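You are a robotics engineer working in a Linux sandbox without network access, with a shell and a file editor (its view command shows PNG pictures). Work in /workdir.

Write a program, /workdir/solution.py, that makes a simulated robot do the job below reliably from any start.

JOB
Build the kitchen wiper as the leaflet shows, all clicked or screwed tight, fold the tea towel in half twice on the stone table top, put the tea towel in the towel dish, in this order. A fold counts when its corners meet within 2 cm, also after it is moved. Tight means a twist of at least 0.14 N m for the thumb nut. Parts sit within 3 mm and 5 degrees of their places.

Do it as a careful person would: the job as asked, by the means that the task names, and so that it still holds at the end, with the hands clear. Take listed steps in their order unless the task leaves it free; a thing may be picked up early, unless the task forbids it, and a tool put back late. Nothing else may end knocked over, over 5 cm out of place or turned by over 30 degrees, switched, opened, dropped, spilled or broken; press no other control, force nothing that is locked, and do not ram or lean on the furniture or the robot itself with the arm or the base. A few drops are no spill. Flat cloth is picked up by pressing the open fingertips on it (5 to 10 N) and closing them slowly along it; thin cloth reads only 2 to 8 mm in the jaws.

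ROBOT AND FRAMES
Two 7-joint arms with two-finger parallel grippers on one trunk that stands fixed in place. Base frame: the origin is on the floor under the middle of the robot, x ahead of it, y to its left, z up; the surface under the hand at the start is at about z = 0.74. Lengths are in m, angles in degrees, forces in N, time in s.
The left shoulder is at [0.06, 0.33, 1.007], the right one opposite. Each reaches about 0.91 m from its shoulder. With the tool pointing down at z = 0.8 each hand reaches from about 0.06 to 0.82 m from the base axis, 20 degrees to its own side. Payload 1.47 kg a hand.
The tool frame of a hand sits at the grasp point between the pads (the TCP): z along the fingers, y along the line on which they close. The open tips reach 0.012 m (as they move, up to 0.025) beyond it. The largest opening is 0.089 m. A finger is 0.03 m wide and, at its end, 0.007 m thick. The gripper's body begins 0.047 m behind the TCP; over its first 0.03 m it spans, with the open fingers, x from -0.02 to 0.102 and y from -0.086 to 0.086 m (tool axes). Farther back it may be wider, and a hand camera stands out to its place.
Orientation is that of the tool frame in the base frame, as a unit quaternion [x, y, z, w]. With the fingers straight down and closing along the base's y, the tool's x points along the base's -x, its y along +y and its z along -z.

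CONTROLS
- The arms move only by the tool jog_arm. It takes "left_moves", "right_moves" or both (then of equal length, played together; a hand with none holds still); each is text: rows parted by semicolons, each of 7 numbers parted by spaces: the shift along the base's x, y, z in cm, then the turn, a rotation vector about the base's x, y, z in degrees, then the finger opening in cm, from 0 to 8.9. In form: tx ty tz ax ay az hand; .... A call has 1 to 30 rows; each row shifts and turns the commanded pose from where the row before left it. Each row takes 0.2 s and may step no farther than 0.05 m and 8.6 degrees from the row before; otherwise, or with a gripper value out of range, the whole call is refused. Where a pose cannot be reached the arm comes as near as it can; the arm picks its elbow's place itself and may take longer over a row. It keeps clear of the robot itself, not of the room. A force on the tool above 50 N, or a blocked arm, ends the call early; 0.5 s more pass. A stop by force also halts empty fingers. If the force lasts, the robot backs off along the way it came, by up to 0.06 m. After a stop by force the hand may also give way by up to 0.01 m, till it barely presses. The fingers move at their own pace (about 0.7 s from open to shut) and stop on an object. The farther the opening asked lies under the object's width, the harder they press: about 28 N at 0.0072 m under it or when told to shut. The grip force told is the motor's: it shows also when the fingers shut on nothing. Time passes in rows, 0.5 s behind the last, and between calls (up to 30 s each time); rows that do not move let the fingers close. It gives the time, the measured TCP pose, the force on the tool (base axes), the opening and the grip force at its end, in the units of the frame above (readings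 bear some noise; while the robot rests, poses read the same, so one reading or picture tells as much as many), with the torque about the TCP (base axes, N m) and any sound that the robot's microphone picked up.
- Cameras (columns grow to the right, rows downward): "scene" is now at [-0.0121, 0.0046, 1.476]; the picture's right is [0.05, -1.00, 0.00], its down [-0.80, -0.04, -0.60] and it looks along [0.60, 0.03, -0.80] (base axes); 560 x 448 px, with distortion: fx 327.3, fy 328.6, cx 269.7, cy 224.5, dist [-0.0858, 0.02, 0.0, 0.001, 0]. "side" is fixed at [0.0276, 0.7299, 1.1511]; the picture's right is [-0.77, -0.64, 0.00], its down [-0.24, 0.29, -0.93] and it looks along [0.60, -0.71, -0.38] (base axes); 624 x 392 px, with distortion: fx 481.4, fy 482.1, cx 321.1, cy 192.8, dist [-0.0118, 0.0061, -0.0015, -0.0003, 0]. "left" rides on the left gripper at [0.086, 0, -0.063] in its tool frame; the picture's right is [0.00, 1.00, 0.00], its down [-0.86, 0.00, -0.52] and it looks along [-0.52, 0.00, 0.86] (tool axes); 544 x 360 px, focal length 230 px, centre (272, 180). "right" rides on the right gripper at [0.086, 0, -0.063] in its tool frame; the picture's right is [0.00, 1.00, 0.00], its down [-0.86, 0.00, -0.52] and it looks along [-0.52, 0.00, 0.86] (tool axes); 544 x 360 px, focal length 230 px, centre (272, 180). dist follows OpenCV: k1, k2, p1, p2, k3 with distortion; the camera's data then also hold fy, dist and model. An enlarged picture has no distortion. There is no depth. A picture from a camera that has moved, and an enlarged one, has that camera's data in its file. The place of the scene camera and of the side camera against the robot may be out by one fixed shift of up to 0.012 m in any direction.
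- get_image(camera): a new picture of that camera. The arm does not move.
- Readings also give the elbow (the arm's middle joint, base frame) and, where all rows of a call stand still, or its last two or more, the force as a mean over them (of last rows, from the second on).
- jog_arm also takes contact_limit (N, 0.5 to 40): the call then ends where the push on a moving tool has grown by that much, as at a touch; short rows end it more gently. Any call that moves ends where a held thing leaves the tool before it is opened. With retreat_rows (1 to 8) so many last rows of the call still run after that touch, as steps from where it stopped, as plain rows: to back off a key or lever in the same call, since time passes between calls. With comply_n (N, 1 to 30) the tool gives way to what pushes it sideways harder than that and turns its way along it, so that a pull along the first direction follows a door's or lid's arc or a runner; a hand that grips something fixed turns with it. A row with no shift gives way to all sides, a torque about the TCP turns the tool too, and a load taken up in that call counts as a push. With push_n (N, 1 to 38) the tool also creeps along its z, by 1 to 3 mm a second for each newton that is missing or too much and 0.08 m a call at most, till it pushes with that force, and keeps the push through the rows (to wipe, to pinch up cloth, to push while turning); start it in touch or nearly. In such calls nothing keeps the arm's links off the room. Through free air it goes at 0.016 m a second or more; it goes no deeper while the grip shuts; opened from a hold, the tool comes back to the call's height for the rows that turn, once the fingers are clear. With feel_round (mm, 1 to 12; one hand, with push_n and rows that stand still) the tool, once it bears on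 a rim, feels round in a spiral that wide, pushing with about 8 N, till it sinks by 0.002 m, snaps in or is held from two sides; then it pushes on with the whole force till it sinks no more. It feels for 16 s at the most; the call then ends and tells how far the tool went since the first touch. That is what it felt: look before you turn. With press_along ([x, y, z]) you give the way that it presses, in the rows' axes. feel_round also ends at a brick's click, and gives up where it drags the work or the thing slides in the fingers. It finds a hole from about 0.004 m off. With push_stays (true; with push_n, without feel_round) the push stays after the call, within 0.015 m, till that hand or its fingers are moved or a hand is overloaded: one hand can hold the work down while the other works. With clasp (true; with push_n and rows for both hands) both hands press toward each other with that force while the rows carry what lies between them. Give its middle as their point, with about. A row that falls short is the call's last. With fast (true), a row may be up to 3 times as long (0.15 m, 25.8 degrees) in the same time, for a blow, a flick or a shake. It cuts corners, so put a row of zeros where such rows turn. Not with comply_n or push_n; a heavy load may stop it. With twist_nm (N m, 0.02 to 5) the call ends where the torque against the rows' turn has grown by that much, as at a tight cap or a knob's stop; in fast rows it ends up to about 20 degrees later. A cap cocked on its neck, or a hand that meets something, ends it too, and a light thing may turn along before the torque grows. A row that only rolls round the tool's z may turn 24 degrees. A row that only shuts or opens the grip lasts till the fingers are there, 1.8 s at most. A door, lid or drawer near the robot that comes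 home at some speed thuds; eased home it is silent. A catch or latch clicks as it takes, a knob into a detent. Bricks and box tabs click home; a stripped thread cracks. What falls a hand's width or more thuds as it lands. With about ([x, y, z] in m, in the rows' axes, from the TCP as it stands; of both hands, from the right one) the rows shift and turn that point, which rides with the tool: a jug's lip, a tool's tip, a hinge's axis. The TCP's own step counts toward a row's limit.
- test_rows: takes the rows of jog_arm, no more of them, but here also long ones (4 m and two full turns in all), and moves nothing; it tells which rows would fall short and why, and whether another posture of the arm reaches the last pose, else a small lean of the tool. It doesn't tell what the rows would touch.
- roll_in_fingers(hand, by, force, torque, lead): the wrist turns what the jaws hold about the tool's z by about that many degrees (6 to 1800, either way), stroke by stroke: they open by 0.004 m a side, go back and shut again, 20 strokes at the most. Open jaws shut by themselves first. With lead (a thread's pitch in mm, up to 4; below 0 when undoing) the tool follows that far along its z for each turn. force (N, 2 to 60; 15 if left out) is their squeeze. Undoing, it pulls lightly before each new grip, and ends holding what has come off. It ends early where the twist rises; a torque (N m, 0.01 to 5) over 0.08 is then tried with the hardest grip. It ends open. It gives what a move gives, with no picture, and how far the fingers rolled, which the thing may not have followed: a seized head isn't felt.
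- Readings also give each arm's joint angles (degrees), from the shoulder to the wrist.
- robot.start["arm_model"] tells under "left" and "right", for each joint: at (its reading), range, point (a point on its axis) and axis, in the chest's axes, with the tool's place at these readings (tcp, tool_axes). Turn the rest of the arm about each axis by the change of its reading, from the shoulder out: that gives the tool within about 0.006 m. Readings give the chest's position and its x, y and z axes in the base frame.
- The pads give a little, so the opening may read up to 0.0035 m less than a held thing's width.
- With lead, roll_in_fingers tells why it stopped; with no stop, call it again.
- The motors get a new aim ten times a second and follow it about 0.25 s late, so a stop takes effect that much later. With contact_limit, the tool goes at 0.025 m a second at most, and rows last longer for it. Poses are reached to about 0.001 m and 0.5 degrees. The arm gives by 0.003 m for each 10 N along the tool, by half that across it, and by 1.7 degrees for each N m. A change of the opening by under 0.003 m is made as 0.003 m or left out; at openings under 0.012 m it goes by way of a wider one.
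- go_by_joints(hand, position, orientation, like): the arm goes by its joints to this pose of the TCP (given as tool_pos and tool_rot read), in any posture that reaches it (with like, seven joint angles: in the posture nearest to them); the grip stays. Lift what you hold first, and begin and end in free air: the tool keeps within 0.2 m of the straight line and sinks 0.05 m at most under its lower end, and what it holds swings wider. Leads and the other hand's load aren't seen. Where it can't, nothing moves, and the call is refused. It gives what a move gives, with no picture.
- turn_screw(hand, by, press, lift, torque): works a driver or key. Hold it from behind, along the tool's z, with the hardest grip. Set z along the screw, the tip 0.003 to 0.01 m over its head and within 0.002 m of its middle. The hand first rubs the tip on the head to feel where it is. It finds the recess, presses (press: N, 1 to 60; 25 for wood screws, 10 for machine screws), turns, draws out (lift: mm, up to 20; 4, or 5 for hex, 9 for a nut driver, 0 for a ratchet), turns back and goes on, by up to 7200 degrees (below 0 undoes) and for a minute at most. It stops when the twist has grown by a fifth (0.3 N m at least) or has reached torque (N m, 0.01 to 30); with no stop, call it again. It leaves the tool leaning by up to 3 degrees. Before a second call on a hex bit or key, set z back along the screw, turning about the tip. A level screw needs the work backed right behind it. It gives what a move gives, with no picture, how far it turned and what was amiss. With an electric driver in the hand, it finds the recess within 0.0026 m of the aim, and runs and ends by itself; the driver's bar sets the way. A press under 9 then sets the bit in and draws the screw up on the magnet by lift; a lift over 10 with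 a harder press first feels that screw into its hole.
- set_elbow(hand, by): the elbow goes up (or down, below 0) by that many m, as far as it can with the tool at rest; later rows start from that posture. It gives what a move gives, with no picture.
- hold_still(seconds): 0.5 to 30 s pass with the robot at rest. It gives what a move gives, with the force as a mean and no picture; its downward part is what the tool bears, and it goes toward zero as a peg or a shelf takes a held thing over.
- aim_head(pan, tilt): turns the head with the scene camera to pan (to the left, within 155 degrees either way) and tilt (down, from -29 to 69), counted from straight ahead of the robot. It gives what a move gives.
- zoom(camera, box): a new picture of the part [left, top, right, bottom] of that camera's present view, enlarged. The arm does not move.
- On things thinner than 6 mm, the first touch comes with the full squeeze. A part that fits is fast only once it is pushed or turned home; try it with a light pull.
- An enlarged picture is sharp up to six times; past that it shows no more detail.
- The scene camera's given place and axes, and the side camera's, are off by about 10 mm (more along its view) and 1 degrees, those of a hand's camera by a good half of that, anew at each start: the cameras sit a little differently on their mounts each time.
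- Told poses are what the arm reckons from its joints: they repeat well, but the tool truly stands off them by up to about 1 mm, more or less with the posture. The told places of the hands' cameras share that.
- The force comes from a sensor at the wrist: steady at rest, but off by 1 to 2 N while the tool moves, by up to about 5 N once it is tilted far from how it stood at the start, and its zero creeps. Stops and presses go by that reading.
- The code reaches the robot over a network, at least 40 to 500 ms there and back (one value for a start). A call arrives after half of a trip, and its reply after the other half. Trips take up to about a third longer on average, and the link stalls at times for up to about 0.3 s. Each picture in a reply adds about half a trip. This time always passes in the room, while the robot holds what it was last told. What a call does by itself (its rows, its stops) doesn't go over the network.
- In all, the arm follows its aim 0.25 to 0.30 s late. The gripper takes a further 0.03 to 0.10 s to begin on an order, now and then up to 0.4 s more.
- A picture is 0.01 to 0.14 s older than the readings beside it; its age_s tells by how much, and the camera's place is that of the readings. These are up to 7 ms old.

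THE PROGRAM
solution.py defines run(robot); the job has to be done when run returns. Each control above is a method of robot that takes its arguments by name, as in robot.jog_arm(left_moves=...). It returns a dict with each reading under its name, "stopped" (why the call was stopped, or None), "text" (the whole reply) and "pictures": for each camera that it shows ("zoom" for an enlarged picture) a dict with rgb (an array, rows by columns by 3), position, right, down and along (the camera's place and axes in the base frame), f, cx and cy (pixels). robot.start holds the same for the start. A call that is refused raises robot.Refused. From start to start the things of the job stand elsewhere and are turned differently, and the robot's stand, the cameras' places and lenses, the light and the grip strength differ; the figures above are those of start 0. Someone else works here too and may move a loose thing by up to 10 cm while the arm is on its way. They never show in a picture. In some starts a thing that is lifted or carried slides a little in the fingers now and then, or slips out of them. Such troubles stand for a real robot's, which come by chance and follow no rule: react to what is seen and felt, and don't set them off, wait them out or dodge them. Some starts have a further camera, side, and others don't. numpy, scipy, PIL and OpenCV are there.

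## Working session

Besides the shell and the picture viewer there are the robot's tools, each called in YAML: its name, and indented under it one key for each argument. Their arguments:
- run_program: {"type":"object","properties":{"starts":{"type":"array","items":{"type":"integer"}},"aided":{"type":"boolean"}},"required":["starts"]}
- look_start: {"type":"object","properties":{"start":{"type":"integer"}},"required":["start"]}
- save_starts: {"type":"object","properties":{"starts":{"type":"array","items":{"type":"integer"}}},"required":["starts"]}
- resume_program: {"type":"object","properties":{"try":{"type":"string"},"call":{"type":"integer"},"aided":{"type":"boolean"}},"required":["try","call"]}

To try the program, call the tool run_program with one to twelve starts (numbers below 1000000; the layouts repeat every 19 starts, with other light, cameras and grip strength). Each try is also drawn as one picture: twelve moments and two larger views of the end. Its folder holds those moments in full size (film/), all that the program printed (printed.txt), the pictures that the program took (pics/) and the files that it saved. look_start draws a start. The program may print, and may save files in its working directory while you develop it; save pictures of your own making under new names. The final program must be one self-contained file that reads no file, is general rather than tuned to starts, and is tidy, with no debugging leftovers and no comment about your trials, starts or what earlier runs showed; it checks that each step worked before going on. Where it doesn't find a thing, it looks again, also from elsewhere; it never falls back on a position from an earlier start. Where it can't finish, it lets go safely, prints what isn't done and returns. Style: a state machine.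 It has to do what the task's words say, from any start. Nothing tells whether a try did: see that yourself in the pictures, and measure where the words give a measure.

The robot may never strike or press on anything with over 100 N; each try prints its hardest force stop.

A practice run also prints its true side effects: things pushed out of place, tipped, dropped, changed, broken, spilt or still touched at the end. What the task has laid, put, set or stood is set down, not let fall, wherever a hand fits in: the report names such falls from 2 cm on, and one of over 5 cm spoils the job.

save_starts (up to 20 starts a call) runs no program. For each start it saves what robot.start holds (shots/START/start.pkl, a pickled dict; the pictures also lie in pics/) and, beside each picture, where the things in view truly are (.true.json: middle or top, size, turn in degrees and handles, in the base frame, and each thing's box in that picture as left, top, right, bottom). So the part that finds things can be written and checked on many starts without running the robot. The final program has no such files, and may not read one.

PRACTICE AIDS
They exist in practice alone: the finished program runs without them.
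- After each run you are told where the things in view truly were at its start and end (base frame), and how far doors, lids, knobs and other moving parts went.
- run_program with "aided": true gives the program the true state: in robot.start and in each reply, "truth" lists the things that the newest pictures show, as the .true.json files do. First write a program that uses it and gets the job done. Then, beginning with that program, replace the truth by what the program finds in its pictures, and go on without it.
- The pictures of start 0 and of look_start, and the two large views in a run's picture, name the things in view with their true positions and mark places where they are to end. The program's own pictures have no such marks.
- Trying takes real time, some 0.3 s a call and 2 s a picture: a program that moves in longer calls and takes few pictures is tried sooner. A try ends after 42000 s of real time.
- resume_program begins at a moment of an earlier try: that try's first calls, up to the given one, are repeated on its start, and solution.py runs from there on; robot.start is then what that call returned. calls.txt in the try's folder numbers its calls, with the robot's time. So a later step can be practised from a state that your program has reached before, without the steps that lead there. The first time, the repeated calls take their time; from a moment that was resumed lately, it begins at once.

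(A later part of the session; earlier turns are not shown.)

```bash
cd /workdir/dev; cat p72_fold.py p9_job.py
```

```text
# ---------------------------------------------------------------- folding the tea towel

CORNER_INSET, FLAP = 0.02, 0.03
RIDGE_OPENING, RIDGE_PITCH, RIDGE_HEIGHT = 0.05, 12, 0.007
SCOOP_OPENING, SCOOP_BITE, TAIL = 0.04, 0.028, 0.157
DISH_FLOOR, OVERHANG = 0.004, 0.085
MAX_TOWS, MAX_STROKES = 4, 12
TRIED = np.array([0, 1, 3, 6, 10, 16, 25, 40, 60, 90])


def lays_from(holds, sides=(-90,), **style):
    """Lays in all directions; `sides` are their courses, counted from the line between the hands."""
    return [Lay(hold, np.zeros(3), hold.line + turn + side, hold.line + turn, **style)
            for hold in holds for turn in np.arange(-180, 180, 15) - wrap(hold.line, 15) for side in sides]


class Folder:
    """Knows how the towel is spread, folded and put away."""

    def __init__(self, hands):
        self.hands, self.bench, self.body = hands, hands.bench, hands.body
        self.fingers = ClothHands(hands)
        self.arm = hands.body.right
        self.place = None
        self.folds, self.crease = 0, None
        self.tugs = self.tows = self.hauls = self.spreadings = 0
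        self.strokes, self.is_tucked = [], False
        self.chance = np.random.default_rng(0)

    @property
    def cloth(self):
        return self.fingers.cloth

    def views_of(self, place):
        """Pictures of a place from two sides, each taken from as near as the right hand gets."""
        lookouts = []
        for offset in (-0.12, 0.06):
            over = at_height(place, 1.06) + offset * heading(90)
            beyond = max(0.0, distance(over, self.arm.shoulder) - 0.6)
            azimuth = self.arm.azimuth(over)
            lean = lean_towards(azimuth, min(30.0, beyond / 0.006))
            lookouts.append(tool_frame(over - beyond * heading(azimuth), max(90.0, azimuth + 50), lean))
        return self.hands.tour(self.arm, lookouts)

    def cloth_in(self, views, place):
        """The towel as the views show it round a place, or None."""
        bench = self.bench
        low, high = np.maximum(place[:2] - 0.4, (bench.front - 0.1, -1)), place[:2] + 0.4
        plan = functools.reduce(Plan.take_in, [Plan(view, low, high, CLOTH_Z + 2 * MM * self.folds, MM, bench.blinds) for view in views])
        dark = plan.under(bench.dish.frame.world(1.3 * DISH_SOLID))
        dark[:max(0, round((bench.front - low[0]) / MM))] = True
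        patches = blobs(towel_mask(plan, dark) & plan.seen, 0.005 / MM ** 2)
        return Cloth(plan, max(patches, key=np.sum)) if patches else None

    def look(self):
        """Find the towel where it was left, or else anywhere on the table."""
        bench = self.bench
        middle = bench.front + 0.2
        places = [bench.towel.mean(axis=0) if self.place is None else self.place,
                  *(np.array([middle, y, TABLE_Z]) for y in (0.0, -0.35, 0.2))]
        for place in places:
            for _ in range(2):
                cloth = self.cloth_in(self.views_of(place), place)
                if cloth and distance(cloth.middle, place) < 0.12:
                    self.fingers.false_alarm &= distance(cloth.middle, place) < 0.004
                    self.fingers.cloth, self.place = cloth, cloth.middle
                    self.fingers.obstacles = bench.obstacles(towel=False)
                    seen(self.body, cloth)
                    return
                if cloth is None:
                    break
                place = cloth.middle
        raise Lost("the tea towel was not found")

    def find_dish(self):
        self.bench.dish = find_dish(self.views_of(self.bench.dish.middle), self.bench)

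    def has_room(self, points, overhang=0.0):
        """For each row of points, whether cloth can lie on all of them."""
        bench, step = self.bench, 0.005
        free = np.ones((260, 400), bool)
        cell = lambda points: tuple(np.moveaxis(np.clip((points[..., :2] + (0, 1)) / step, 0, (259, 399)).astype(int), -1, 0))
        sheet = bench.leaflet.sheet(60, 45)
        free[cell(np.vstack([bench.obstacles(towel=False), sheet + 0.05 * bench.leaflet.foot.axes[:, 0]]))] = False
        free = ndimage.distance_transform_edt(free) > 0.03 / step
        return (free[cell(points)] & (points[..., 0] > bench.front - overhang) & (points[..., 1] < bench.left_end)).all(axis=-1)

    def best_lay(self, kinds, width, best_course=None):
        """The cheapest way to lay the towel on a free place; `kinds` are the lays to choose from, wherever they end."""
        ends = np.stack(np.meshgrid(self.bench.front + np.arange(0.03, 0.5, 0.015), np.arange(-0.3, 0.3, 0.03),
                                    TABLE_Z + LANDING), axis=-1).reshape(-1, 3)
        lays = []
        for kind in kinds:
            prints = kind.footprint(width) - kind.end + ends[:, None]
            costs = (self.middle_cost(prints) + abs(kind.line - kind.hold.line) / 180 + sum(pinch.cost for pinch in kind.hold.pinches) / 3
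                     + (0 if best_course is None else abs(wrap(kind.course - best_course)) / 30))
            usable = np.flatnonzero(self.has_room(prints, OVERHANG * kind.unrolls) & replace(kind, end=ends).may_reach())
            lays += [(costs[index], replace(kind, end=ends[index])) for index in usable[np.argsort(costs[usable])][TRIED[TRIED < len(usable)]]]
        for count, (_, lay) in enumerate(sorted(lays, key=lambda option: option[0])):
            stages = lay.stages(lay.hold.span)
            if (all(self.fingers.is_passable(lay.hold.way(*part)) for part in (stages[-1:], stages[:1], stages, lay.lift))
                    and (not lay.unrolls or lay.lands_upright())):
                log("  lay", lay.end, round(lay.course), round(lay.line - lay.hold.line), "tried", count)
                self.place = lay.footprint(width).mean(axis=0)
                self.tugs = self.tows = 0
                self.strokes, self.is_tucked = [], False
                return lay
        return None

    def middle_cost(self, prints):
        """How far each footprint is from where both hands reach it well."""
        middles = prints.mean(axis=1)
        farthest = np.maximum(prints[..., 0].max(axis=1) - 0.68, 0)
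        nearest = np.maximum(max(0.33, self.bench.front + 0.03) - prints[..., 0].min(axis=1), 0)
        return np.hypot(middles[:, 0] - 0.52, middles[:, 1]) / 0.15 + farthest / 0.06 + nearest / 0.04

    def pinch_places(self, edge):
        """For both ends of an edge: the nearest place on the outline with room to pinch, the pinch's tip and its ridge."""
        cloth, places = self.cloth, []
        for corner, way in zip(edge.ends, (1, -1)):
            for inset in range(round(CORNER_INSET / MM) - 2, 65, 5):
                index = (corner.index + way * inset) % len(cloth.outline)
                along = fitted_line(cloth.along(index, -12 * way, 25 * way))[1] * way
                frame = Frame.level(cloth.outline[index], bearing(along))
                if cloth.plan.sample(cloth.mask, frame.world(block((-11, 0, 11), (6, 30, 54), (0,)))).all():
                    break
            places.append((index, frame.world([0, FLAP, 0]), frame.yaw))
        return list(zip(*places))

    def spread(self, edge):
        """Hang the towel from the ends of an edge and draw it flat onto the table; returns whether the hands can."""
        places, tips, ridges = self.pinch_places(edge)
        slack = np.clip(edge.length - edge.seen_length, 0.0, 0.025)
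        holds = [Hold(list(pair), bearing(tips[1] - tips[0]), self.cloth.length_between(*places), edge.depth - FLAP - PINCH_OPENING / 2, slack)
                 for pair in self.fingers.pairs(tips, ridges)]
        kinds = lays_from(holds, outside=max(self.bench.front - 0.06, 0.195))
        lay = self.best_lay([kind for kind in kinds if abs(wrap(kind.course)) < 35], edge.seen_length, 0)
        if lay:
            self.spreadings += 1
            self.fingers.take(lay.hold)
            self.fingers.hang_and_lay(lay)
            self.fingers.unroll(lay)
        return bool(lay)

    def tug(self, edge):
        """Pull at one end of an edge that falls short, and at the other one the next time; returns whether it did."""
        if edge.length - edge.seen_length < 0.012 or self.tugs >= 2 or self.cloth.lies_open > 0.8:
            return False
        self.tugs += 1
        corner = edge.ends[self.tugs % 2]
        start = corner.inside(0.022)
        end = start - 0.08 * (corner.backward if self.tugs % 2 else corner.onward)
        log("  tug", start, end)
        return self.has_room(self.cloth.outline + end - start, np.inf) and self.fingers.slide((start, end), thickness=0.03)

    @property
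    def overhangs(self):
        return self.cloth.outline[:, 0].min() < self.bench.front + 0.003

    def tow_strokes(self):
        """Ways to draw the towel by a point near its border: start, end, and the turn by which it swings in behind."""
        cloth, strokes = self.cloth, []
        points = [*cloth.outline[::60], *(bend.pos for bend in cloth.bends)]
        for point, angle, length in itertools.product(points, range(-90, 91, 15), np.arange(0.03, 0.3, 0.03)):
            start = point + 0.035 * unit(cloth.middle - point)
            lever = distance(start, cloth.middle)
            fading = math.exp(-length * lever / (lever ** 2 + 0.15 * cloth.area))
            turn = angle - 2 * math.degrees(math.atan(fading * math.tan(math.radians(angle / 2))))
            strokes.append((start, start + length * heading(bearing(start - cloth.middle) + angle), turn))
        return strokes

    def tow(self, places, to_spread=False):
        """Draw the towel to where the hands, side by side, can pinch two places on it; returns whether it did.

        To be spread it needs the first place on the right, and it may hang a little over the table's edge.
        """
        if self.tows >= MAX_TOWS:
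            return False
        cloth, front = self.cloth, self.bench.front
        strokes, outline = self.tow_strokes(), cloth.outline[::15].copy()
        hanging = outline[:, 0] < front + 0.003
        outline[hanging, 0] -= min(OVERHANG, (TOWEL_WIDTH * TOWEL_LENGTH - cloth.area) / (0.015 * hanging.sum() + 0.03))
        moved = np.array([Frame.level(end, turn).world(np.vstack([places, outline]) - start) for start, end, turn in strokes])
        pairs, outlines = moved[:, :2], moved[:, 2:]
        left, right = (np.maximum(abs(np.hypot(*(pairs - arm.shoulder).T[:2]) - 0.5) - 0.17, 0) for arm in self.body.arms)
        strains = right[0] + left[1] if to_spread else np.minimum(right[0] + left[1], left[0] + right[1])
        skews = np.array([abs(wrap(bearing(second - first) - 90, 360 if to_spread else 180)) for first, second in pairs])
        nearest = np.minimum(outlines[..., 0].min(axis=1) + OVERHANG * (to_spread and cloth.lies_open > 0.75), pairs[..., 0].min(axis=1))
        costs = (2 * strains + 0.3 * abs(pairs[..., 1].mean(axis=1)) + np.maximum(skews - 30, 0) / 400
                 + [0.15 * distance(start, end) + abs(turn) / 2000 for start, end, turn in strokes]
                 + 3 * np.maximum(front + 0.025 - nearest, 0) + ~self.has_room(outlines, np.inf))
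        for index in np.argsort(costs)[:400]:
            if self.fingers.slide(strokes[index], thickness=0.012 if cloth.lies_open > 0.8 else 0.04):
                log("  tow", *strokes[index], round(costs[index], 3))
                self.tows, self.place = self.tows + 1, outlines[index].mean(axis=0)
                return True
        return False

    def shake_out(self):
        """Lift the towel by one corner, or by a point that sticks out, and lay it down anew."""
        cloth = self.cloth
        bends = sorted(cloth.bends, key=lambda bend: -(bend.merit + distance(bend.pos, cloth.middle) / 0.2 + self.chance.random()))
        for point in [bend.pos + 0.034 * unit(cloth.middle - bend.pos) for bend in bends] + [cloth.middle]:
            ridge = bearing(point - cloth.middle)
            holds = [Hold([pinch], ridge + 90, 0.0, 0.4, crosswise=True)
                     for arm in self.body.arms for pinch in self.fingers.pinches(arm, point, ridge)]
            lay = self.best_lay(lays_from(holds), 0.18)
            if lay:
                self.fingers.take(lay.hold)
                self.fingers.hang_and_lay(lay)
                return self.fingers.release()
        raise Setback("no hand can get at the tea towel")

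    def open_up(self):
        """Do the most promising thing to get the crumpled towel open; the longer it takes, the more is left to chance."""
        merits = {edge: edge.merit * (1 + self.chance.random() * max(0, self.spreadings - 2) / 8) for edge in self.cloth.edges}
        edges = sorted(merits, key=merits.get, reverse=True)
        log("  edges", [(round(float(edge.merit), 2), edge.is_short, round(float(edge.seen_length), 3)) for edge in edges])
        good = [edge for edge in edges if merits[edge] > 0.9 * merits[edges[0]]]
        if not (edges and (self.tug(edges[0]) or any(map(self.spread, good)) or self.tow(self.pinch_places(edges[0])[1], True)
                           or any(map(self.spread, edges[len(good):])))):
            self.shake_out()

    def slack_lines(self, corners):
        """The edges and diagonals of the spread towel that fall short, worst first, and by how much."""
        lines = [(index, (index + 1) % 4, *((TOWEL_WIDTH, 0.003) if corner.way == 1 else (TOWEL_LENGTH, 0.005)))
                 for index, corner in enumerate(corners)]
        lines += [(index, index + 2, math.hypot(TOWEL_WIDTH, TOWEL_LENGTH), 0.009) for index in (0, 1)]
        slacks = [((first, second), length - distance(corners[first].pos, corners[second].pos), allowed)
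                  for first, second, length, allowed in lines]
        log("  slack", [round(1000 * slack, 1) for _, slack, _ in slacks], [round(float(corner.merit), 2) for corner in corners])
        lenience = 1 + min(len(self.strokes), 4) / 3
        return {ends: slack for ends, slack, allowed in sorted(slacks, key=lambda line: line[2] - line[1]) if slack > lenience * allowed}

    def tauten(self, corners, line, slacks):
        """Slide two corners apart until the cloth between them is taut; the one that lies farther in goes farther."""
        blames = np.array([0.004 + sum(slack for other, slack in slacks.items() if end in other and other != line) for end in line])
        strokes = []
        for (corner, other), share in zip(itertools.permutations([corners[end] for end in line]), blames / blames.sum()):
            start = corner.inside(CORNER_INSET if corner.merit else -0.005)
            strokes.append((start, start + (share * slacks[line] + 0.003) * unit(corner.pos - other.pos)))
        return self.fingers.slide(*strokes)

    def smooth(self):
        """Tauten the slackest line of the spread towel; returns whether it has one that the hands get at."""
        corners = self.cloth.rectangle()
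        slacks = self.slack_lines(corners)
        for line, slack in slacks.items():
            if self.tauten(corners, line, slacks):
                log("  tautened", line)
< truncated 31 characters >pend((line, slack))
                return True
        return False

    def can_be_smoothed(self):
        """Whether strokes may get the towel flat. A line that stays short when it is pulled has a corner turned in."""
        if self.cloth.lies_open < (0.65 if self.strokes or self.overhangs else 0.8) or len(self.strokes) >= MAX_STROKES:
            return False
        slacks = self.slack_lines(self.cloth.rectangle())
        self.is_tucked |= any(slacks.get(line, 0.0) > max(before - 0.005, 0.012) for line, before in self.strokes[-1:])
        return not self.is_tucked

    def lies_flat(self):
        corners = self.cloth.rectangle()
        return all(corner.merit for corner in corners) and max(self.slack_lines(corners).values(), default=0.0) < 0.01

    def crease_places(self, inset):
        """The places on the spread towel's long middle line at this distance from its short edges, and the line's bearings."""
        corners = self.cloth.rectangle()
        chords = [(first.pos, second.pos) for first, second in zip(corners, corners[1:] + corners[:1]) if first.way == 1]
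        return ([(first + second) / 2 + inset * left_of(unit(second - first)) for first, second in chords],
                [bearing(second - first) + 90 for first, second in chords])

    def fold_lengthwise(self):
        """Lift the towel by its long middle line and lay it down doubled; returns whether the hands can."""
        for inset in (0.024, 0.045):
            tips, ridges = self.crease_places(inset)
            holds = [Hold(list(pair), bearing(tips[1] - tips[0]), TOWEL_LENGTH - 2 * inset, (TOWEL_WIDTH - PINCH_OPENING) / 2)
                     for pair in self.fingers.pairs(tips, ridges)]
            lay = self.best_lay(lays_from(holds, (-90, 90), tilt=45), TOWEL_LENGTH, 180)
            if lay:
                self.fingers.take(lay.hold)
                self.fingers.hang_and_lay(lay)
                self.fingers.release()
                self.folds, self.crease = 1, lay.course
                return True
        return False

    def excess(self):
        """How much wider than a neatly folded towel the outline is; infinite if it has another shape."""
        box = self.cloth.box(self.crease)
        sides = np.linalg.norm(np.roll(box, -1, axis=0) - box, axis=1)
        log("  size", sides * 1000)
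        widths, lengths = (sides[1::2], sides[::2]) if self.folds == 1 else (sides[::2], sides[1::2])
        if np.all(abs(lengths - TOWEL_LENGTH / self.folds + 0.006) < 0.018 * self.folds) and widths.min() > 0.11:
            return widths.max() - TOWEL_WIDTH / 2
        return np.inf

    def lies_in_dish(self):
        places = self.bench.dish.frame.local(self.cloth.outline)[:, :2]
        return inside_convex(DISH_SOLID[hull_order(DISH_SOLID[:, :2]), :2], places, 0.0).all()

    def best_haul(self, grips, goals, height):
        """The best way to haul the towel to the first goal that allows it; a goal is an end and a course."""
        for end, course in goals:
            hauls = [Haul(Hold([pinch], pinch.yaw, 0.0, TAIL), self.bench.front - 0.04, end, course, line, height)
                     for pinch in grips for line in course + np.arange(-450, 631, 180) if abs(line - pinch.yaw) < 200]
            hauls = [haul for haul in hauls if self.fingers.is_passable(haul.way)]
            if hauls:
                haul = min(hauls, key=lambda haul: haul.cost)
                log("  haul", end, round(course), round(haul.hold.line), round(haul.line), round(haul.cost))
                return haul
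        raise Setback("the hand cannot draw the towel over the table's edge")

    def haul_onto_table(self, grips):
        obstacles = self.bench.obstacles(sheet=False, towel=False)
        ends = np.array([(self.bench.front + 0.21, y, TABLE_Z + TUFT_HEIGHT) for y in (-0.1, -0.05, -0.15, 0, -0.2, 0.05, 0.1)])
        taken = intrudes(obstacles, ends, 0, [block((-220, 40), (-95, 95), (0,))])
        return self.best_haul(grips, [(end, 0.0) for end in ends[~taken]], 0.035)

    def haul(self, haul):
        self.place = haul.end - 0.07 * heading(haul.course)
        self.fingers.hang_and_haul(haul)
        self.fingers.release()
        self.folds, self.crease = 2, haul.course

    def fold_crosswise(self):
        """Gather a ridge across the doubled towel, lift the towel by it and haul it onto the table."""
        fingers = self.fingers
        _, _, first, second = self.cloth.box(self.crease)
        middle, inwards = (first + second) / 2, left_of(unit(first - second))
        crease = self.cloth.border(middle - 0.06 * inwards, -inwards)
        pinches = {pinch.yaw: pinch for pinch in
                   fingers.pinches(self.arm, crease + 0.021 * inwards, bearing(inwards), (RIDGE_PITCH,), RIDGE_OPENING)}
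        tip = at_height((crease + middle) / 2, TABLE_Z + RIDGE_HEIGHT)
        haul = self.haul_onto_table([replace(pinch, tip=tip, pitch=0.0) for pinch in pinches.values()])
        pinch, (grip,) = pinches[haul.hold.line], haul.hold.pinches
        fingers.hover(self.arm, pinch.pose, pinch.opening, alone=True)
        fingers.pinch(pinch, 10)
        self.arm.stay(opening=RIDGE_OPENING)
        self.arm.move(self.arm.aim.raised(0.03))
        fingers.grip_ridge(grip)
        shot(self.body, "gripped")
        self.hauls = 0
        self.haul(haul)

    def scoop_and_haul(self, choose):
        """Scoop the twice folded towel up by its last crease; `choose` gives the haul for the possible grips."""
        box = self.cloth.box(self.crease + 180)
        first, second = (box[end] + (TOWEL_LENGTH / 2 - SCOOP_BITE) * unit(box[3 - end] - box[end]) for end in (0, 1))
        tip, ridge = (first + second) / 2, bearing(second - first)
        self.fingers.obstacles = self.bench.obstacles(self.bench.dish, towel=False)
        haul = choose(self.fingers.pinches(self.arm, tip, ridge, opening=SCOOP_OPENING, z=TABLE_Z + 0.006))
        self.fingers.scoop(haul.hold.pinches[0], ridge + 90)
        self.haul(haul)

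    def even_out(self):
        """Haul the twice folded towel onto the table once more, which lines its layers up."""
        self.hauls += 1
        self.scoop_and_haul(self.haul_onto_table)

    def stow(self):
        """Haul the twice folded towel from the table's edge over the rim into the dish."""
        dish = self.bench.dish.frame
        courses = np.clip(wrap(dish.yaw, 180) / 2, -15, 15) + np.array([0, 6, -6, 12, -12])
        goals = [(dish.pos + 0.07 * heading(course) + (TUFT_HEIGHT + DISH_FLOOR) * UP, course) for course in courses]
        self.scoop_and_haul(lambda grips: self.best_haul(grips, goals, 0.07))


# ---------------------------------------------------------------- the state machine

State = enum.Enum("State", "SURVEY PLAN SHIFT_PART LAY_PART_DOWN MOVE_WORK TAKE_PART FIT_PART PRESS_PART SCREW_PART CHECK_PART "
                           "RECOVER FIND_ON_WORK SET_WIPER_ASIDE FIND_DISH LOOK_AT_TOWEL SPREAD_TOWEL SMOOTH_TOWEL TOW_TOWEL "
                           "FOLD_LENGTHWISE FOLD_CROSSWISE EVEN_OUT_TOWEL STOW_TOWEL DONE GIVE_UP")
MAX_SETBACKS, MAX_TOWEL_LOOKS = 6, 70


class Job:
    """Each state is the method of its name; it returns the next state or raises a Setback."""

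    def __init__(self, robot):
        self.body, self.bench = Body(robot), Bench()
        self.hands = Hands(self.body, self.bench)
        self.surveyor, self.builder = Surveyor(self.hands), Builder(self.hands)
        self.folder = Folder(self.hands)
        self.state = State.SURVEY
        self.surveyed = self.wiper_is_aside = False
        self.part = None
        self.setbacks = self.towel_looks = 0

    def run(self):
        while self.state not in (State.DONE, State.GIVE_UP):
            try:
                self.state = getattr(self, self.state.name.lower())()
            except Setback as setback:
                print(f"Setback in {self.state.name}: {setback}.")
                self.setbacks += 1
                self.state = State.RECOVER if self.setbacks <= MAX_SETBACKS else State.GIVE_UP
        if self.state is State.GIVE_UP:
            self.give_up()
        else:
            print("The wiper is built, and the folded tea towel lies in its dish.")

    def survey(self):
        self.surveyor.first_look()
        self.surveyed = True
        return State.PLAN

    def plan(self):
        """Choose what to do next for the current step of the leaflet."""
        builder, bench = self.builder, self.bench
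        if builder.step == len(SEATS):
            return State.SET_WIPER_ASIDE
        if builder.site is None:
            builder.choose_site()
        on_site = builder.work_is_on_site()
        wanted = builder.next_part()
        blocking = [part for part in builder.in_the_way(builder.site)
                    if not (part is wanted and (on_site or part.kind is HANDLE))]
        if blocking:
            self.part = blocking[0]
            return State.SHIFT_PART
        if not on_site:
            return State.MOVE_WORK
        self.part = wanted
        return State.TAKE_PART

    def shift_part(self):
        self.hands.pick(self.part, self.builder.fetching_grasp)
        return State.LAY_PART_DOWN

    def lay_part_down(self):
        self.hands.put_down(self.builder.free_spot(self.hands.load))
        return State.PLAN

    def move_work(self):
        self.builder.move_work()
        return State.PLAN

    def take_part(self):
        self.hands.pick(self.part, self.builder.best_grasp)
        return State.FIT_PART if self.hands.load.fits else State.LAY_PART_DOWN

    def fit_part(self):
        builder, arm = self.builder, self.builder.arm
        for _ in range(3):
            if builder.insert(builder.bring()):
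                break
            arm.back_off(0.02)
        else:
            raise Setback(f"the {self.part.kind.name} does not go on")
        self.bench.parts.remove(self.part)
        if self.part.kind is NUT:
            return State.SCREW_PART
        self.hands.let_go()
        arm.back_off(0.03)
        return State.PRESS_PART if self.part.kind in SNAP_KINDS and not builder.snapped else State.CHECK_PART

    def press_part(self):
        if not self.builder.press_home():
            raise Setback(f"the {self.builder.seat.kind.name} did not snap in")
        return State.CHECK_PART

    def screw_part(self):
        builder = self.builder
        builder.screw_down()
        builder.arm.back_off(0.025)
        excess = builder.feel_top()
        builder.arm.back_off(0.03)
        if abs(excess) > 2 * MM:
            raise Setback("the thumb nut is stuck above its place")
        return State.CHECK_PART

    def check_part(self):
        builder, bench = self.builder, self.bench
        height = builder.height_on_seat()
        if height is None or abs(height) > 3 * MM:
            raise Lost(f"the {builder.seat.kind.name} is not in its place")
        builder.step += 1
        bench.work.kind = WORK_KINDS[builder.step]
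        moved = builder.site is None or distance(bench.work.frame.pos, builder.site.pos) > 0.02
        builder.site = None if moved or builder.step == HANDLE_STEP else bench.work.frame
        self.setbacks = 0
        return State.PLAN

    def set_wiper_aside(self):
        self.builder.set_aside()
        self.wiper_is_aside = True
        return State.FIND_DISH

    def find_dish(self):
        self.folder.find_dish()
        return State.LOOK_AT_TOWEL

    def look_at_towel(self):
        """Choose what to do next from how the towel lies."""
        folder = self.folder
        folder.look()
        self.towel_looks += 1
        self.setbacks = 0
        excess = folder.excess() if folder.folds else np.inf
        if folder.folds == 2 and folder.lies_in_dish():
            folder.folds = 2 if excess < 0.02 else 1
            return State.DONE if folder.folds == 2 else State.GIVE_UP
        if self.towel_looks > MAX_TOWEL_LOOKS:
            return State.GIVE_UP
        if folder.folds == 2 and excess < 0.04:
            return State.EVEN_OUT_TOWEL if excess > 0.008 and folder.hauls < 2 else State.STOW_TOWEL
        if folder.folds == 1 and excess < 0.005:
            return State.FOLD_CROSSWISE
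        folder.folds = 0
        return State.SMOOTH_TOWEL if folder.can_be_smoothed() else State.SPREAD_TOWEL

    def spread_towel(self):
        self.folder.open_up()
        return State.LOOK_AT_TOWEL

    def smooth_towel(self):
        folder = self.folder
        if (folder.overhangs and folder.tow(folder.crease_places(0.024)[0])) or folder.smooth():
            return State.LOOK_AT_TOWEL
        return State.FOLD_LENGTHWISE if folder.lies_flat() else State.TOW_TOWEL

    def fold_lengthwise(self):
        return State.LOOK_AT_TOWEL if self.folder.fold_lengthwise() else State.TOW_TOWEL

    def tow_towel(self):
        folder = self.folder
        return State.LOOK_AT_TOWEL if folder.tow(folder.crease_places(0.024)[0]) else State.SPREAD_TOWEL

    def fold_crosswise(self):
        self.folder.fold_crosswise()
        return State.FIND_DISH

    def even_out_towel(self):
        self.folder.even_out()
        return State.FIND_DISH

    def stow_towel(self):
        self.folder.stow()
        return State.FIND_DISH

    def recover(self):
        """Empty the hands safely and look at everything again."""
        self.empty_hands()
        if not self.surveyed:
            return State.SURVEY
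        if self.wiper_is_aside:
            return State.FIND_DISH
        self.surveyor.look_again(self.builder.step)
        self.builder.site = None
        return State.FIND_ON_WORK if self.builder.part_is_unaccounted_for() else State.PLAN

    def empty_hands(self):
        hands = self.hands
        try:
            if self.wiper_is_aside:
                self.folder.fingers.put_down()
            elif hands.load and grips(hands.load.arm, hands.load.part.kind):
                hands.put_down(hands.load.part.frame)
        finally:
            hands.load = None
            for arm in self.body.arms:
                hands.get_clear(arm)

    def give_up(self):
        """Let go safely, and tell what is not done."""
        try:
            self.empty_hands()
        except Setback as setback:
            print(f"Setback while letting go: {setback}.")
        undone = [f"fitting the {seat.kind.name}" for seat in SEATS[self.builder.step:]]
        undone += ["the first fold", "the second fold"][self.folder.folds:]
        print("Not done:", ", ".join([*undone, "putting the tea towel in its dish."]))

    def find_on_work(self):
        """A part that is no longer on the table may already sit on the work."""
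        builder, kind = self.builder, self.builder.seat.kind
        builder.go_to_seat()
        if builder.height_on_seat() is None:
            raise Lost(f"a {kind.name} is missing")
        self.body.sounds.clear()
        return State.SCREW_PART if kind is NUT else State.PRESS_PART if kind in SNAP_KINDS else State.CHECK_PART


def run(robot):
    Job(robot).run()
```

```bash
cd /workdir/dev; sed -n 160,192p p71_towel.py; cat p3_parts.py
```

```text
            reach = np.hypot(*(middles + side * hold.span / 2 * heading(self.line) - arm.shoulder)[:, :2].T)
            chance &= (NEAREST < reach) & (reach < farthest)
        return chance

    def lands_upright(self):
        poses = self.hold.poses(self.stages(self.hold.span)[-1])
        return all(pose.tilt < 0.5 and can_take(arm, pose.shifted(UNROLL * heading(self.course)))
                   for arm, pose in poses.items())

    @property
    def lift(self):
        start = self.hold.start
        hanging = self.stages(start[4])[0]
        risen = start + 0.2 * (hanging - start)
        risen[2] = min(hanging[2], start[2] + 0.15)
        return [start, risen, hanging]

    def footprint(self, width):
        """Points on the place where the cloth will lie."""
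        along, across = np.meshgrid(np.linspace(-self.hold.drop, 0.03 + UNROLL * self.unrolls, 16),
                                    np.linspace(-width / 2, width / 2, 16))
        return Frame.level(self.end, self.course).world(np.c_[along.ravel(), across.ravel(), 0 * along.ravel()])


@dataclass
class Haul:
    """A way to lay hanging layers down so that they do not fan out.

    They are let down beside the table, at `outside` along x, and then drawn up over its edge
    along `course`, with the fingertips at `height`. The hand leans the way that it pulls.
    """

    hold: Hold


# ---------------------------------------------------------------- the wiper's parts
# All parts have z = 0 at their underside. In the head's frame x runs along the head and y
# towards the end of the handle. Lengths in this section are in mm.

STUDS, PEGS = (-24, 24), (-108, -68, 68, 108)
PAD_PEGS, EYE = (102, 138), 186


def rounded_section(y, half_width, bottom, top, radius):
    """A cross-section of the handle, with rounded corners."""
    return np.array([[side * (half_width - radius + radius * math.cos(angle)), y,
                      level + way * radius * math.sin(angle)]
                     for side in (-1, 1) for way, level in ((-1, bottom + radius), (1, top - radius))
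                     for angle in np.radians([0, 30, 60, 90])]) * MM


def stud(x, bottom):
    return turned([(2.9, bottom), (2.9, 32.5), (1.8, 34)], x, count=12)


def peg(x, bottom):
    return turned([(3, bottom), (3, 25), (2.2, 25.8)], x, count=12)


HEAD_PLATE = np.vstack([block((-120, 120), (-15, 15), (1, 6)), block((-119, 119), (-14, 14), (0, 7))])
SEATED_BAR = np.vstack([block((-120, 120), (-14.5,), (11, 19)), block((-120, 120), (14.5,), (18, 19))])
STRIP_LIP = block((-120.5, 120.5), (15, 20), (0, 11))
HANDLE_SOLIDS = [
    np.vstack([block((-36.9, 36.9), (-14.5, 14.3), (19.3, 24)), block((-11, 11), (44.8,), (19.3, 24))]),
    np.vstack([rounded_section(y, 10.6, 8.5, 24, 1.5) for y in (36.8, 68)]),
    np.vstack([rounded_section(y, half, 0, 24, 5.5)
               for y, half in ((62, 11.2), (100, 16.9), (140.5, 16.9), (171.6, 13.6))]),
    turned([(16, 0), (16, 15.6)], 0, EYE)]


@dataclass(frozen=True, eq=False)
class Kind:
    """A kind of part: how it looks, where its body is, and how it is gripped."""

    name: str
    count: int
    shape: Shape
    body: list
    colour: str
    height: float
    grip_width: float
    grip_point: tuple = (0, 0)
    grip_floor: float = 0.8
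    grip_offsets: tuple = (0, -9, 9)
    long_axis: float = None
    grip_yaw: float = 0
    reversible: bool = False
    shaded_shape: Shape = None

    @property
    def close_shape(self):
        """Its look on the work, in the shade of the hand."""
        return self.shaded_shape or self.shape

    @property
    def is_round(self):
        return self.long_axis is None

    def tops(self):
        """Points that cover the top of each of its solids."""
        points = []
        for solid in self.body:
            outline = solid[hull_order(solid[:, :2] / MM), :2]
            grid = np.stack(np.meshgrid(*(np.linspace(low, high, math.ceil((high - low) / 0.003) + 1)
                                          for low, high in zip(outline.min(axis=0), outline.max(axis=0)))), axis=-1)
            grid = np.vstack([outline, grid.reshape(-1, 2)])
            grid = grid[inside_convex(outline / MM, grid / MM, 0.1)]
            points.append(np.c_[grid, np.full(len(grid), solid[:, 2].max())])
        return np.vstack(points)


def round_kind(name, count, profile, mixes, colour, shape=None, **grip):
    solid = turned(profile)
    radii, heights = zip(*profile)
    return Kind(name, count, shape or Shape([solid], mixes), [solid], colour, max(heights),
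                2 * max(radii), **grip)


ALONG_BAR = (0, -35, 35, -70, 70)
HEAD = Kind("wiper head", 1,
            Shape([HEAD_PLATE] + [peg(x, 7) for x in PEGS], (RED,), blinds=[stud(x, 7) for x in STUDS],
                  details=[Shape([stud(x, 7) for x in STUDS], (STEEL,))]),
            [HEAD_PLATE] + [stud(x, 7) for x in STUDS] + [peg(x, 7) for x in PEGS],
            "red", 7, 53.8, grip_floor=12, long_axis=0, grip_yaw=90, reversible=True)
STRIP = Kind("rubber strip", 1,
             Shape([block((-120.5, 120.5), (-28, 17), (4,))], (BLUE,),
                   [ring(3.65, 4, x) for x in STUDS + PEGS], [STRIP_LIP]),
             [block((-120.5, 120.5), (-28, 20), (0, 4)), STRIP_LIP],
             "blue", 4, 4, grip_point=(0, 18), grip_floor=5, grip_offsets=ALONG_BAR, long_axis=0)
BAR = Kind("clamp bar", 1,
           Shape([block((-120, 120), (-14.5, 14.5), (0, 8))], (RED,),
                 [ring(3.6, 8, x) for x in STUDS + PEGS]),
           [block((-120, 120), (-14.5, 14.5), (0, 8))], "red", 8, 29, grip_offsets=ALONG_BAR,
           long_axis=0, reversible=True)
HANDLE = Kind("wiper handle", 1,
              Shape(HANDLE_SOLIDS, (RED,), [ring(3.7, 24, x) for x in STUDS] + [ring(7.9, 15.5, 0, EYE)]),
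              HANDLE_SOLIDS, "red", 20, 34, grip_point=(0, 120), grip_floor=4, long_axis=90, grip_yaw=90)
BUTTON = round_kind("black button", 4, [(7.9, 0), (7.9, 8.8), (6, 10.8)], (DARK,), "black", grip_floor=2)
NUT = round_kind("thumb nut", 2, [(10.65, 0), (10.65, 12)], (YELLOW,), "yellow",
                 shaded_shape=Shape([turned([(10.65, 0), (10.65, 12)])], (YELLOW, STEEL, DARK)))
PAD = round_kind("grip pad", 2, [(12.5, 0), (12.5, 8), (10.7, 9.8)], ((-2, 0, 2), DARK), "blue")
EYELET_SOLIDS = [turned([(7, 0), (7.6, 0.8), (7.6, 10)]), turned([(10.8, 10), (10.8, 17.4), (10.2, 18)])]
EYELET = round_kind("hanging eyelet", 1, [(10.8, 0), (10.8, 18)], (), "white", grip_floor=11.5,
                    shape=Shape([ring(10.75, 17.6)], (BRIGHT,), [ring(4.4, 17)]),
                    shaded_shape=Shape(EYELET_SOLIDS, (BRIGHT, DARK, STEEL)))
DISH_SOLID = np.vstack([ring(radius, z, x, y, 24) for x, y in itertools.product((-57, 57), (-20, 20))
                        for radius, z in ((77, 33), (77, 30), (63, 0))])
DISH = Kind("towel dish", 1, Shape([DISH_SOLID], (DARK,), play=1.5 * MM),
            [DISH_SOLID, block((-160, 160), (-35, 35), (28, 36))], "black", 33, 194, long_axis=0, reversible=True)
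KINDS = (HEAD, STRIP, BAR, HANDLE, BUTTON, NUT, PAD, EYELET)


@dataclass(eq=False)
class Part:
    kind: Kind
    frame: Frame
    merit: float = 0.0

    @property
    def middle(self):
        return self.frame.world(np.array([*self.kind.grip_point, self.kind.height / 2]) * MM)

    @property
    def solids(self):
        return [self.frame.world(points) for points in self.kind.body]

    @property
    def tops(self):
        return self.frame.world(self.kind.tops)

    def covers(self, point):
        return np.hypot(*(self.tops - point)[:, :2].T).min() < 4 * MM


@dataclass(frozen=True, eq=False)
class Seat:
    """A step of the leaflet: a part's place on the head, and the turns that it may have there.

    `entry` is the height over that place at which the part first meets its pegs, and `rest` the
    greatest height at which it is on them. `aside` is where to hold it so that the hand camera
    can see past it, and `press_at` where the fingers can press on it without meeting the handle.
    """

    kind: Kind
    place: tuple
    turns: tuple
    entry: float
    rest: float
    aside: tuple = (0, 0, 0)
    press_at: tuple = (0, 0, 0)

    def frames(self, head):
        return [head @ Frame.level(np.array(self.place) * MM, turn) for turn in self.turns]

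    @property
    def solids(self):
        return Part(self.kind, self.frames(NO_ERROR)[0]).solids


ANY_TURN = (0, 90, 180, 270)
SEATS = [Seat(STRIP, (0, 0, 7), (0,), 27, 3, (0, -48, 0)),
         Seat(BAR, (0, 0, 11), (0, 180), 23, 8, (0, -48, 0)),
         *(Seat(BUTTON, (x, 0, 19), (90, 270), 7, 3.5) for x in (-68, 68, -108, 108)),
         Seat(HANDLE, (0, 0, 0), (0,), 15, 3, (0, -110, 25)),
         *(Seat(NUT, (x, 0, 24), ANY_TURN, 10, 8) for x in STUDS),
         *(Seat(PAD, (0, y, 24), (90, 270), 5, 3) for y in PAD_PEGS),
         Seat(EYELET, (0, EYE, 6), (90, 270), 10, 7.5, press_at=(0, 6, 0))]
HANDLE_STEP = [seat.kind for seat in SEATS].index(HANDLE)


def work_kind(count):
    """The wiper after so many steps, known by the outline of its uppermost long parts."""
    if count == 0:
        return HEAD
    added = [solid for seat in SEATS[:count] for solid in seat.solids]
    small = [solid for seat in SEATS[:count] if seat.kind.is_round for solid in seat.solids]
    posts = [stud(x, 11) for x in STUDS] + [peg(x, 11) for x in PEGS]
    wiper = replace(HEAD, name="wiper", body=HEAD.body + added, grip_floor=21)
    if count == 1:
        shape = Shape([block((-120.5, 120.5), (-28, 17), (11,)), added[1]], (BLUE,), blinds=posts,
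                      details=[Shape([peg(x, 11) for x in PEGS], (RED,))])
        return replace(wiper, shape=shape, colour="blue", height=11, reversible=False)
    if count <= HANDLE_STEP:
        details = [Shape([stud(x, 19) for x in STUDS], (STEEL,)), Shape(small, (DARK,))][:1 + bool(small)]
        return replace(wiper, shape=Shape([SEATED_BAR], (RED,), blinds=posts + small, details=details), height=19)
    shape = Shape([SEATED_BAR] + HANDLE_SOLIDS, (RED,), blinds=posts + small,
                  details=[Shape(small[:4], (DARK,))], play=1.5 * MM)
    if count == HANDLE_STEP + 1:
        return replace(wiper, shape=shape, height=20, long_axis=90, grip_floor=26, reversible=False)
    return replace(HANDLE, name="wiper", body=wiper.body, shape=shape)


WORK_KINDS = [work_kind(count) for count in range(len(SEATS) + 1)]


def bearer_shape(step):
    """The outline of what bears the seat of a step; the handle has some play on the studs."""
    whole = WORK_KINDS[step].shape
    if step <= HANDLE_STEP:
        return whole
    if SEATS[step].kind is NUT:
        return replace(whole, solids=[SEATED_BAR], blinds=whole.blinds + HANDLE_SOLIDS, play=0.0)
    return Shape(HANDLE_SOLIDS, (RED,), blinds=whole.blinds + [SEATED_BAR])


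# ---------------------------------------------------------------- finding things


def disc(radius):
    span = np.arange(-math.ceil(radius), math.ceil(radius) + 1)
    return (np.hypot(*np.meshgrid(span, span)) <= radius).astype(np.uint8)


class Plan:
    """A view redrawn as seen from straight above; rows run along x and columns along y."""

    def __init__(self, view, low, high, z, step=MM, blinds=()):
        self.low, self.z, self.step = np.array(low[:2], float), z, step
        rows, columns = (np.arange(a, b, step) for a, b in zip(low[:2], high[:2]))
        points = np.stack(np.broadcast_arrays(rows[:, None], columns, z), axis=-1)
        u, v = np.moveaxis(view.project(points).astype(np.float32), -1, 0)
        free = np.full(view.rgb.shape[:2], 255, np.uint8)
        for blind in [*view.blinds, *blinds]:
            cv2.fillConvexPoly(free, np.clip(view.hull(blind), -2e4, 2e4).astype(np.int32), 0)
        rays = points - view.camera.pos
        self.slant = np.hypot(rays[..., 0], rays[..., 1]) / -rays[..., 2]
        self.seen = (self.slant < 2.2) & (cv2.remap(free, u, v, cv2.INTER_LINEAR) == 255)
        shrink = max(0.5, 0.4 * step / view.pixel_size(view.on_level(view.size / 2, z)))
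        self.raw = cv2.remap(cv2.GaussianBlur(view.colour, (0, 0), shrink), u, v, cv2.INTER_LINEAR)
        self.colour = self.raw / self.bare_top()

    def take_in(self, other):
        """Take over what another plan of the same area shows from more nearly above."""
        better = other.seen & (~self.seen | (other.slant < self.slant))
        for layer in ("raw", "colour", "slant", "seen"):
            getattr(self, layer)[better] = getattr(other, layer)[better]
        return self

    def bare_top(self):
        """The colour that the table top has at each place, shadows included."""
        red, green, blue = np.moveaxis(self.raw, -1, 0)
        stone = self.seen & (green > 0.62) & (abs(red - green) < 0.08) & (abs(blue - green + 0.03) < 0.1)
        size = (int(0.07 / self.step) | 1,) * 2
        weight = stone.astype(np.float32)
        total = cv2.blur(self.raw * weight[..., None], size)
        return (total + 0.02) / (cv2.blur(weight, size)[..., None] + 0.02)

    def point(self, column, row):
        return np.array([*(self.low + self.step * np.array([row, column])), self.z])

    def points(self, mask):
        return np.c_[self.low + self.step * np.argwhere(mask), np.full(int(mask.sum()), self.z)]

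    def pixels(self, points):
        return ((np.asarray(points)[..., :2] - self.low) / self.step)[..., ::-1]

    def under(self, points):
        """The mask of what lies under the convex hull of the points."""
        hull = cv2.convexHull(self.pixels(points).round().astype(np.int32))
        return cv2.fillConvexPoly(np.zeros(self.seen.shape, np.uint8), hull, 1) > 0

    def sample(self, mask, points):
        """A mask's values at these points; it is empty beyond the plan."""
        columns, rows = np.moveaxis(self.pixels(points), -1, 0)
        return ndimage.map_coordinates(mask, [rows, columns], order=0)

    def mask(self, colour):
        red, green, blue = np.moveaxis(self.colour, -1, 0)
        if colour == "red":
            found = (red - green > 0.3) & (green - blue < 0.28) & (red > 1.45 * green)
        elif colour == "yellow":
            found = (green - blue > 0.28) & (red > 0.97 * green)
        elif colour == "blue":
            found = blue - red > 0.09 + 0.05 * green
        elif colour == "green":
            found = (green - red > 0.055 * (green + 0.1)) & (green - blue > 0.11 * (green + 0.1)) & (green < 0.8)
        elif colour == "dull":
            found = (green < 0.68) & (red < green + 0.06)
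        elif colour == "black":
            found = (self.colour.max(axis=2) < 0.58) & (red < green + 0.1) & (blue > 0.8 * green)
        else:
            found = self.white_rings()
        return found & self.seen

    def white_rings(self):
        """Discs round the places where a bright ring encloses a darker hole."""
        light = self.colour[..., 2] * 0.5 + self.colour[..., 1] * 0.5
        scale = MM / self.step
        hole, inner, outer = (np.pad(disc(r * scale), math.ceil(10 * scale) - math.ceil(r * scale))
                              .astype(np.float32) for r in (3, 6, 10))
        band = (outer - inner) / (outer - inner).sum()
        rim = cv2.filter2D(light, -1, band)
        unevenness = np.sqrt(np.maximum(cv2.filter2D(light ** 2, -1, band) - rim ** 2, 0))
        depth = rim - cv2.filter2D(light, -1, hole / hole.sum())
        tint = cv2.filter2D(abs(self.colour[..., 0] - self.colour[..., 2]), -1, band)
        cores = (rim > 1.04) & (depth > 0.2 + unevenness) & (tint < 0.2)
        return cv2.dilate(cores.astype(np.uint8), disc(9 * scale)) > 0


def blobs(mask, smallest, largest=np.inf):
    """The connected patches of a mask whose area in pixels lies between the bounds."""
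    count, labels, stats, _ = cv2.connectedComponentsWithStats(mask.astype(np.uint8))
    return [labels == index for index in range(1, count)
            if smallest <= stats[index, cv2.CC_STAT_AREA] <= largest]


def round_guesses(kind, plan):
    radius = kind.grip_width / 2 * MM / plan.step
    mask = cv2.morphologyEx(plan.mask(kind.colour).astype(np.uint8), cv2.MORPH_CLOSE, disc(radius / 3))
    mask = cv2.morphologyEx(mask, cv2.MORPH_OPEN, disc(radius / 2))
    for blob in blobs(mask, 1.2 * radius ** 2, 9 * radius ** 2):
        yield Frame.level(at_height(plan.points(blob).mean(axis=0), TABLE_Z))


def main_directions(plan, blob):
    """The bearings of a patch's long axis and of its longest straight sides."""
    points = plan.points(blob)[:, :2]
    directions = [bearing(np.linalg.eigh(np.cov(points.T))[1][:, 1])]
    contour = max(cv2.findContours(blob.astype(np.uint8), cv2.RETR_EXTERNAL, cv2.CHAIN_APPROX_NONE)[0], key=len)
    corners = cv2.approxPolyDP(contour, 6 * MM / plan.step, True)[:, 0, ::-1] * plan.step
    for side in sorted(np.roll(corners, 1, axis=0) - corners, key=np.linalg.norm, reverse=True)[:6]:
        if np.linalg.norm(side) > 0.06 and all(abs(wrap(bearing(side) - known, 180)) > 4 for known in directions):
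            directions.append(bearing(side))
    return directions


def long_guesses(kind, plan):
    """Slide the part's footprint over each large patch of its colour."""
    mask = cv2.morphologyEx(plan.mask(kind.colour).astype(np.uint8), cv2.MORPH_CLOSE, disc(2 * MM / plan.step))
    half = round(0.21 / plan.step)
    for blob in blobs(mask, 0.0025 / plan.step ** 2):
        signs = np.where(blob, 1.0, -1.0 * (plan.seen & (mask == 0))).astype(np.float32)
        left, top, width, height = cv2.boundingRect(blob.astype(np.uint8))
        signs = np.pad(signs, 2 * half)[top:top + height + 4 * half, left:left + width + 4 * half]
        guesses = []
        for direction, flip in itertools.product(main_directions(plan, blob), (0, 180)):
            turn = Frame.level([0, 0, 0], direction - kind.long_axis + flip)
            footprint = np.zeros((2 * half + 1,) * 2, np.uint8)
            for solid in kind.shape.solids:
                pixels = turn.world(solid)[:, 1::-1] / plan.step + half
                cv2.fillConvexPoly(footprint, pixels[hull_order(pixels)].round().astype(np.int32), 1)
            stencil = 1.5 * footprint - 0.5 * cv2.dilate(footprint, disc(8 * MM / plan.step))
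            scores = cv2.matchTemplate(signs, stencil.astype(np.float32), cv2.TM_CCORR)
            _, score, _, (column, row) = cv2.minMaxLoc(scores / abs(stencil).sum())
            place = plan.point(left + column - half, top + row - half)
            guesses.append((score, Frame(at_height(place, TABLE_Z), turn.axes)))
        guesses.sort(key=lambda guess: -guess[0])
        for score, frame in guesses[:1 if kind.long_axis else 4]:
            if score > max(0.42, guesses[0][0] - 0.15):
                yield frame


def has_studs(view, frame):
    """Tells the head, with two grey studs among its red pegs, from the clamp bar."""
    def redness(xs):
        pixels = view.project(frame.world(block(xs, (0,), (11, 14, 17))))
        columns, rows = pixels[view.shows(pixels)].round().astype(int).T
        red, green, _ = view.colour[rows, columns].T
        return np.mean((red - green) / (red + green + 0.1)) if len(rows) else np.nan
    return bool(redness(PEGS) - redness(STUDS) > 0.17)


def find_parts(view, kinds, low, high, blinds=(), freedom=ON_TABLE):
    """The parts of these kinds that the view shows between two corners of the table."""
    found, plans = [], {}
    for kind in kinds:
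        z = TABLE_Z + (kind.height if kind is EYELET or not kind.is_round else kind.height / 2) * MM
        style = (round(z / 0.01), MM if kind.is_round else 2 * MM)
        if style not in plans:
            plans[style] = Plan(view, low, high, z, style[1], blinds)
        guesses = (round_guesses if kind.is_round else long_guesses)(kind, plans[style])
        parts = [Part(kind, *fit_shape(kind.shape, guess, [view], freedom,
                                       (2.5 if kind.is_round else 6) * MM, blinds)) for guess in guesses]
        for part in sorted(parts, key=lambda part: -part.merit):
            repeated = any(other.kind is kind and distance(other.middle, part.middle) < 0.02 for other in found)
            mistaken = kind in (HEAD, BAR) and has_studs(view, part.frame) != (kind is HEAD)
            if part.merit > 0.5 and not repeated and not mistaken:
                found.append(part)
    return found


def mount_error(parts, views, measured=False):
    """How a hand camera really sits, so that all its views agree on where the parts lie.

    The parts' places are solved for as well, unless they have been measured before.
    """
    matches = []
    for (index, part), view in itertools.product(enumerate(parts), views):
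        frame, merit = fit_shape(part.kind.shape, part.frame, [view], (20, 20, 15, 0.7, 0.7, 10), 12 * MM)
        match = Match.find(view, part.kind.shape, frame, MM)
        if merit > 0.6 and len(match.points) > 60:
            matches.append((index, match))

    def misses(values):
        error = nudged(NO_ERROR, values[:6])
        placed = [nudged(part.frame, [0, 0, 0, 0, 0, 0] if measured else [x, y, 0, 0, 0, yaw])
                  for part, (x, y, yaw) in zip(parts, values[6:].reshape(-1, 3))]
        return np.concatenate([match.misses(placed[index], match.view.told @ error) for index, match in matches]
                              + [0.01 * values])

    if len({match.view.told.pos.tobytes() for _, match in matches}) < (2 if measured else 3):
        raise Setback("too few clear views to find out how the hand camera sits")
    values = optimize.least_squares(misses, np.zeros(6 + 3 * len(parts)), loss="soft_l1").x
    result = optimize.least_squares(misses, values, loss="cauchy", f_scale=0.5)
    if np.median(abs(result.fun)) > 0.6:
        raise Setback("the views of the hand camera do not agree")
    return nudged(NO_ERROR, result.x[:6])
```

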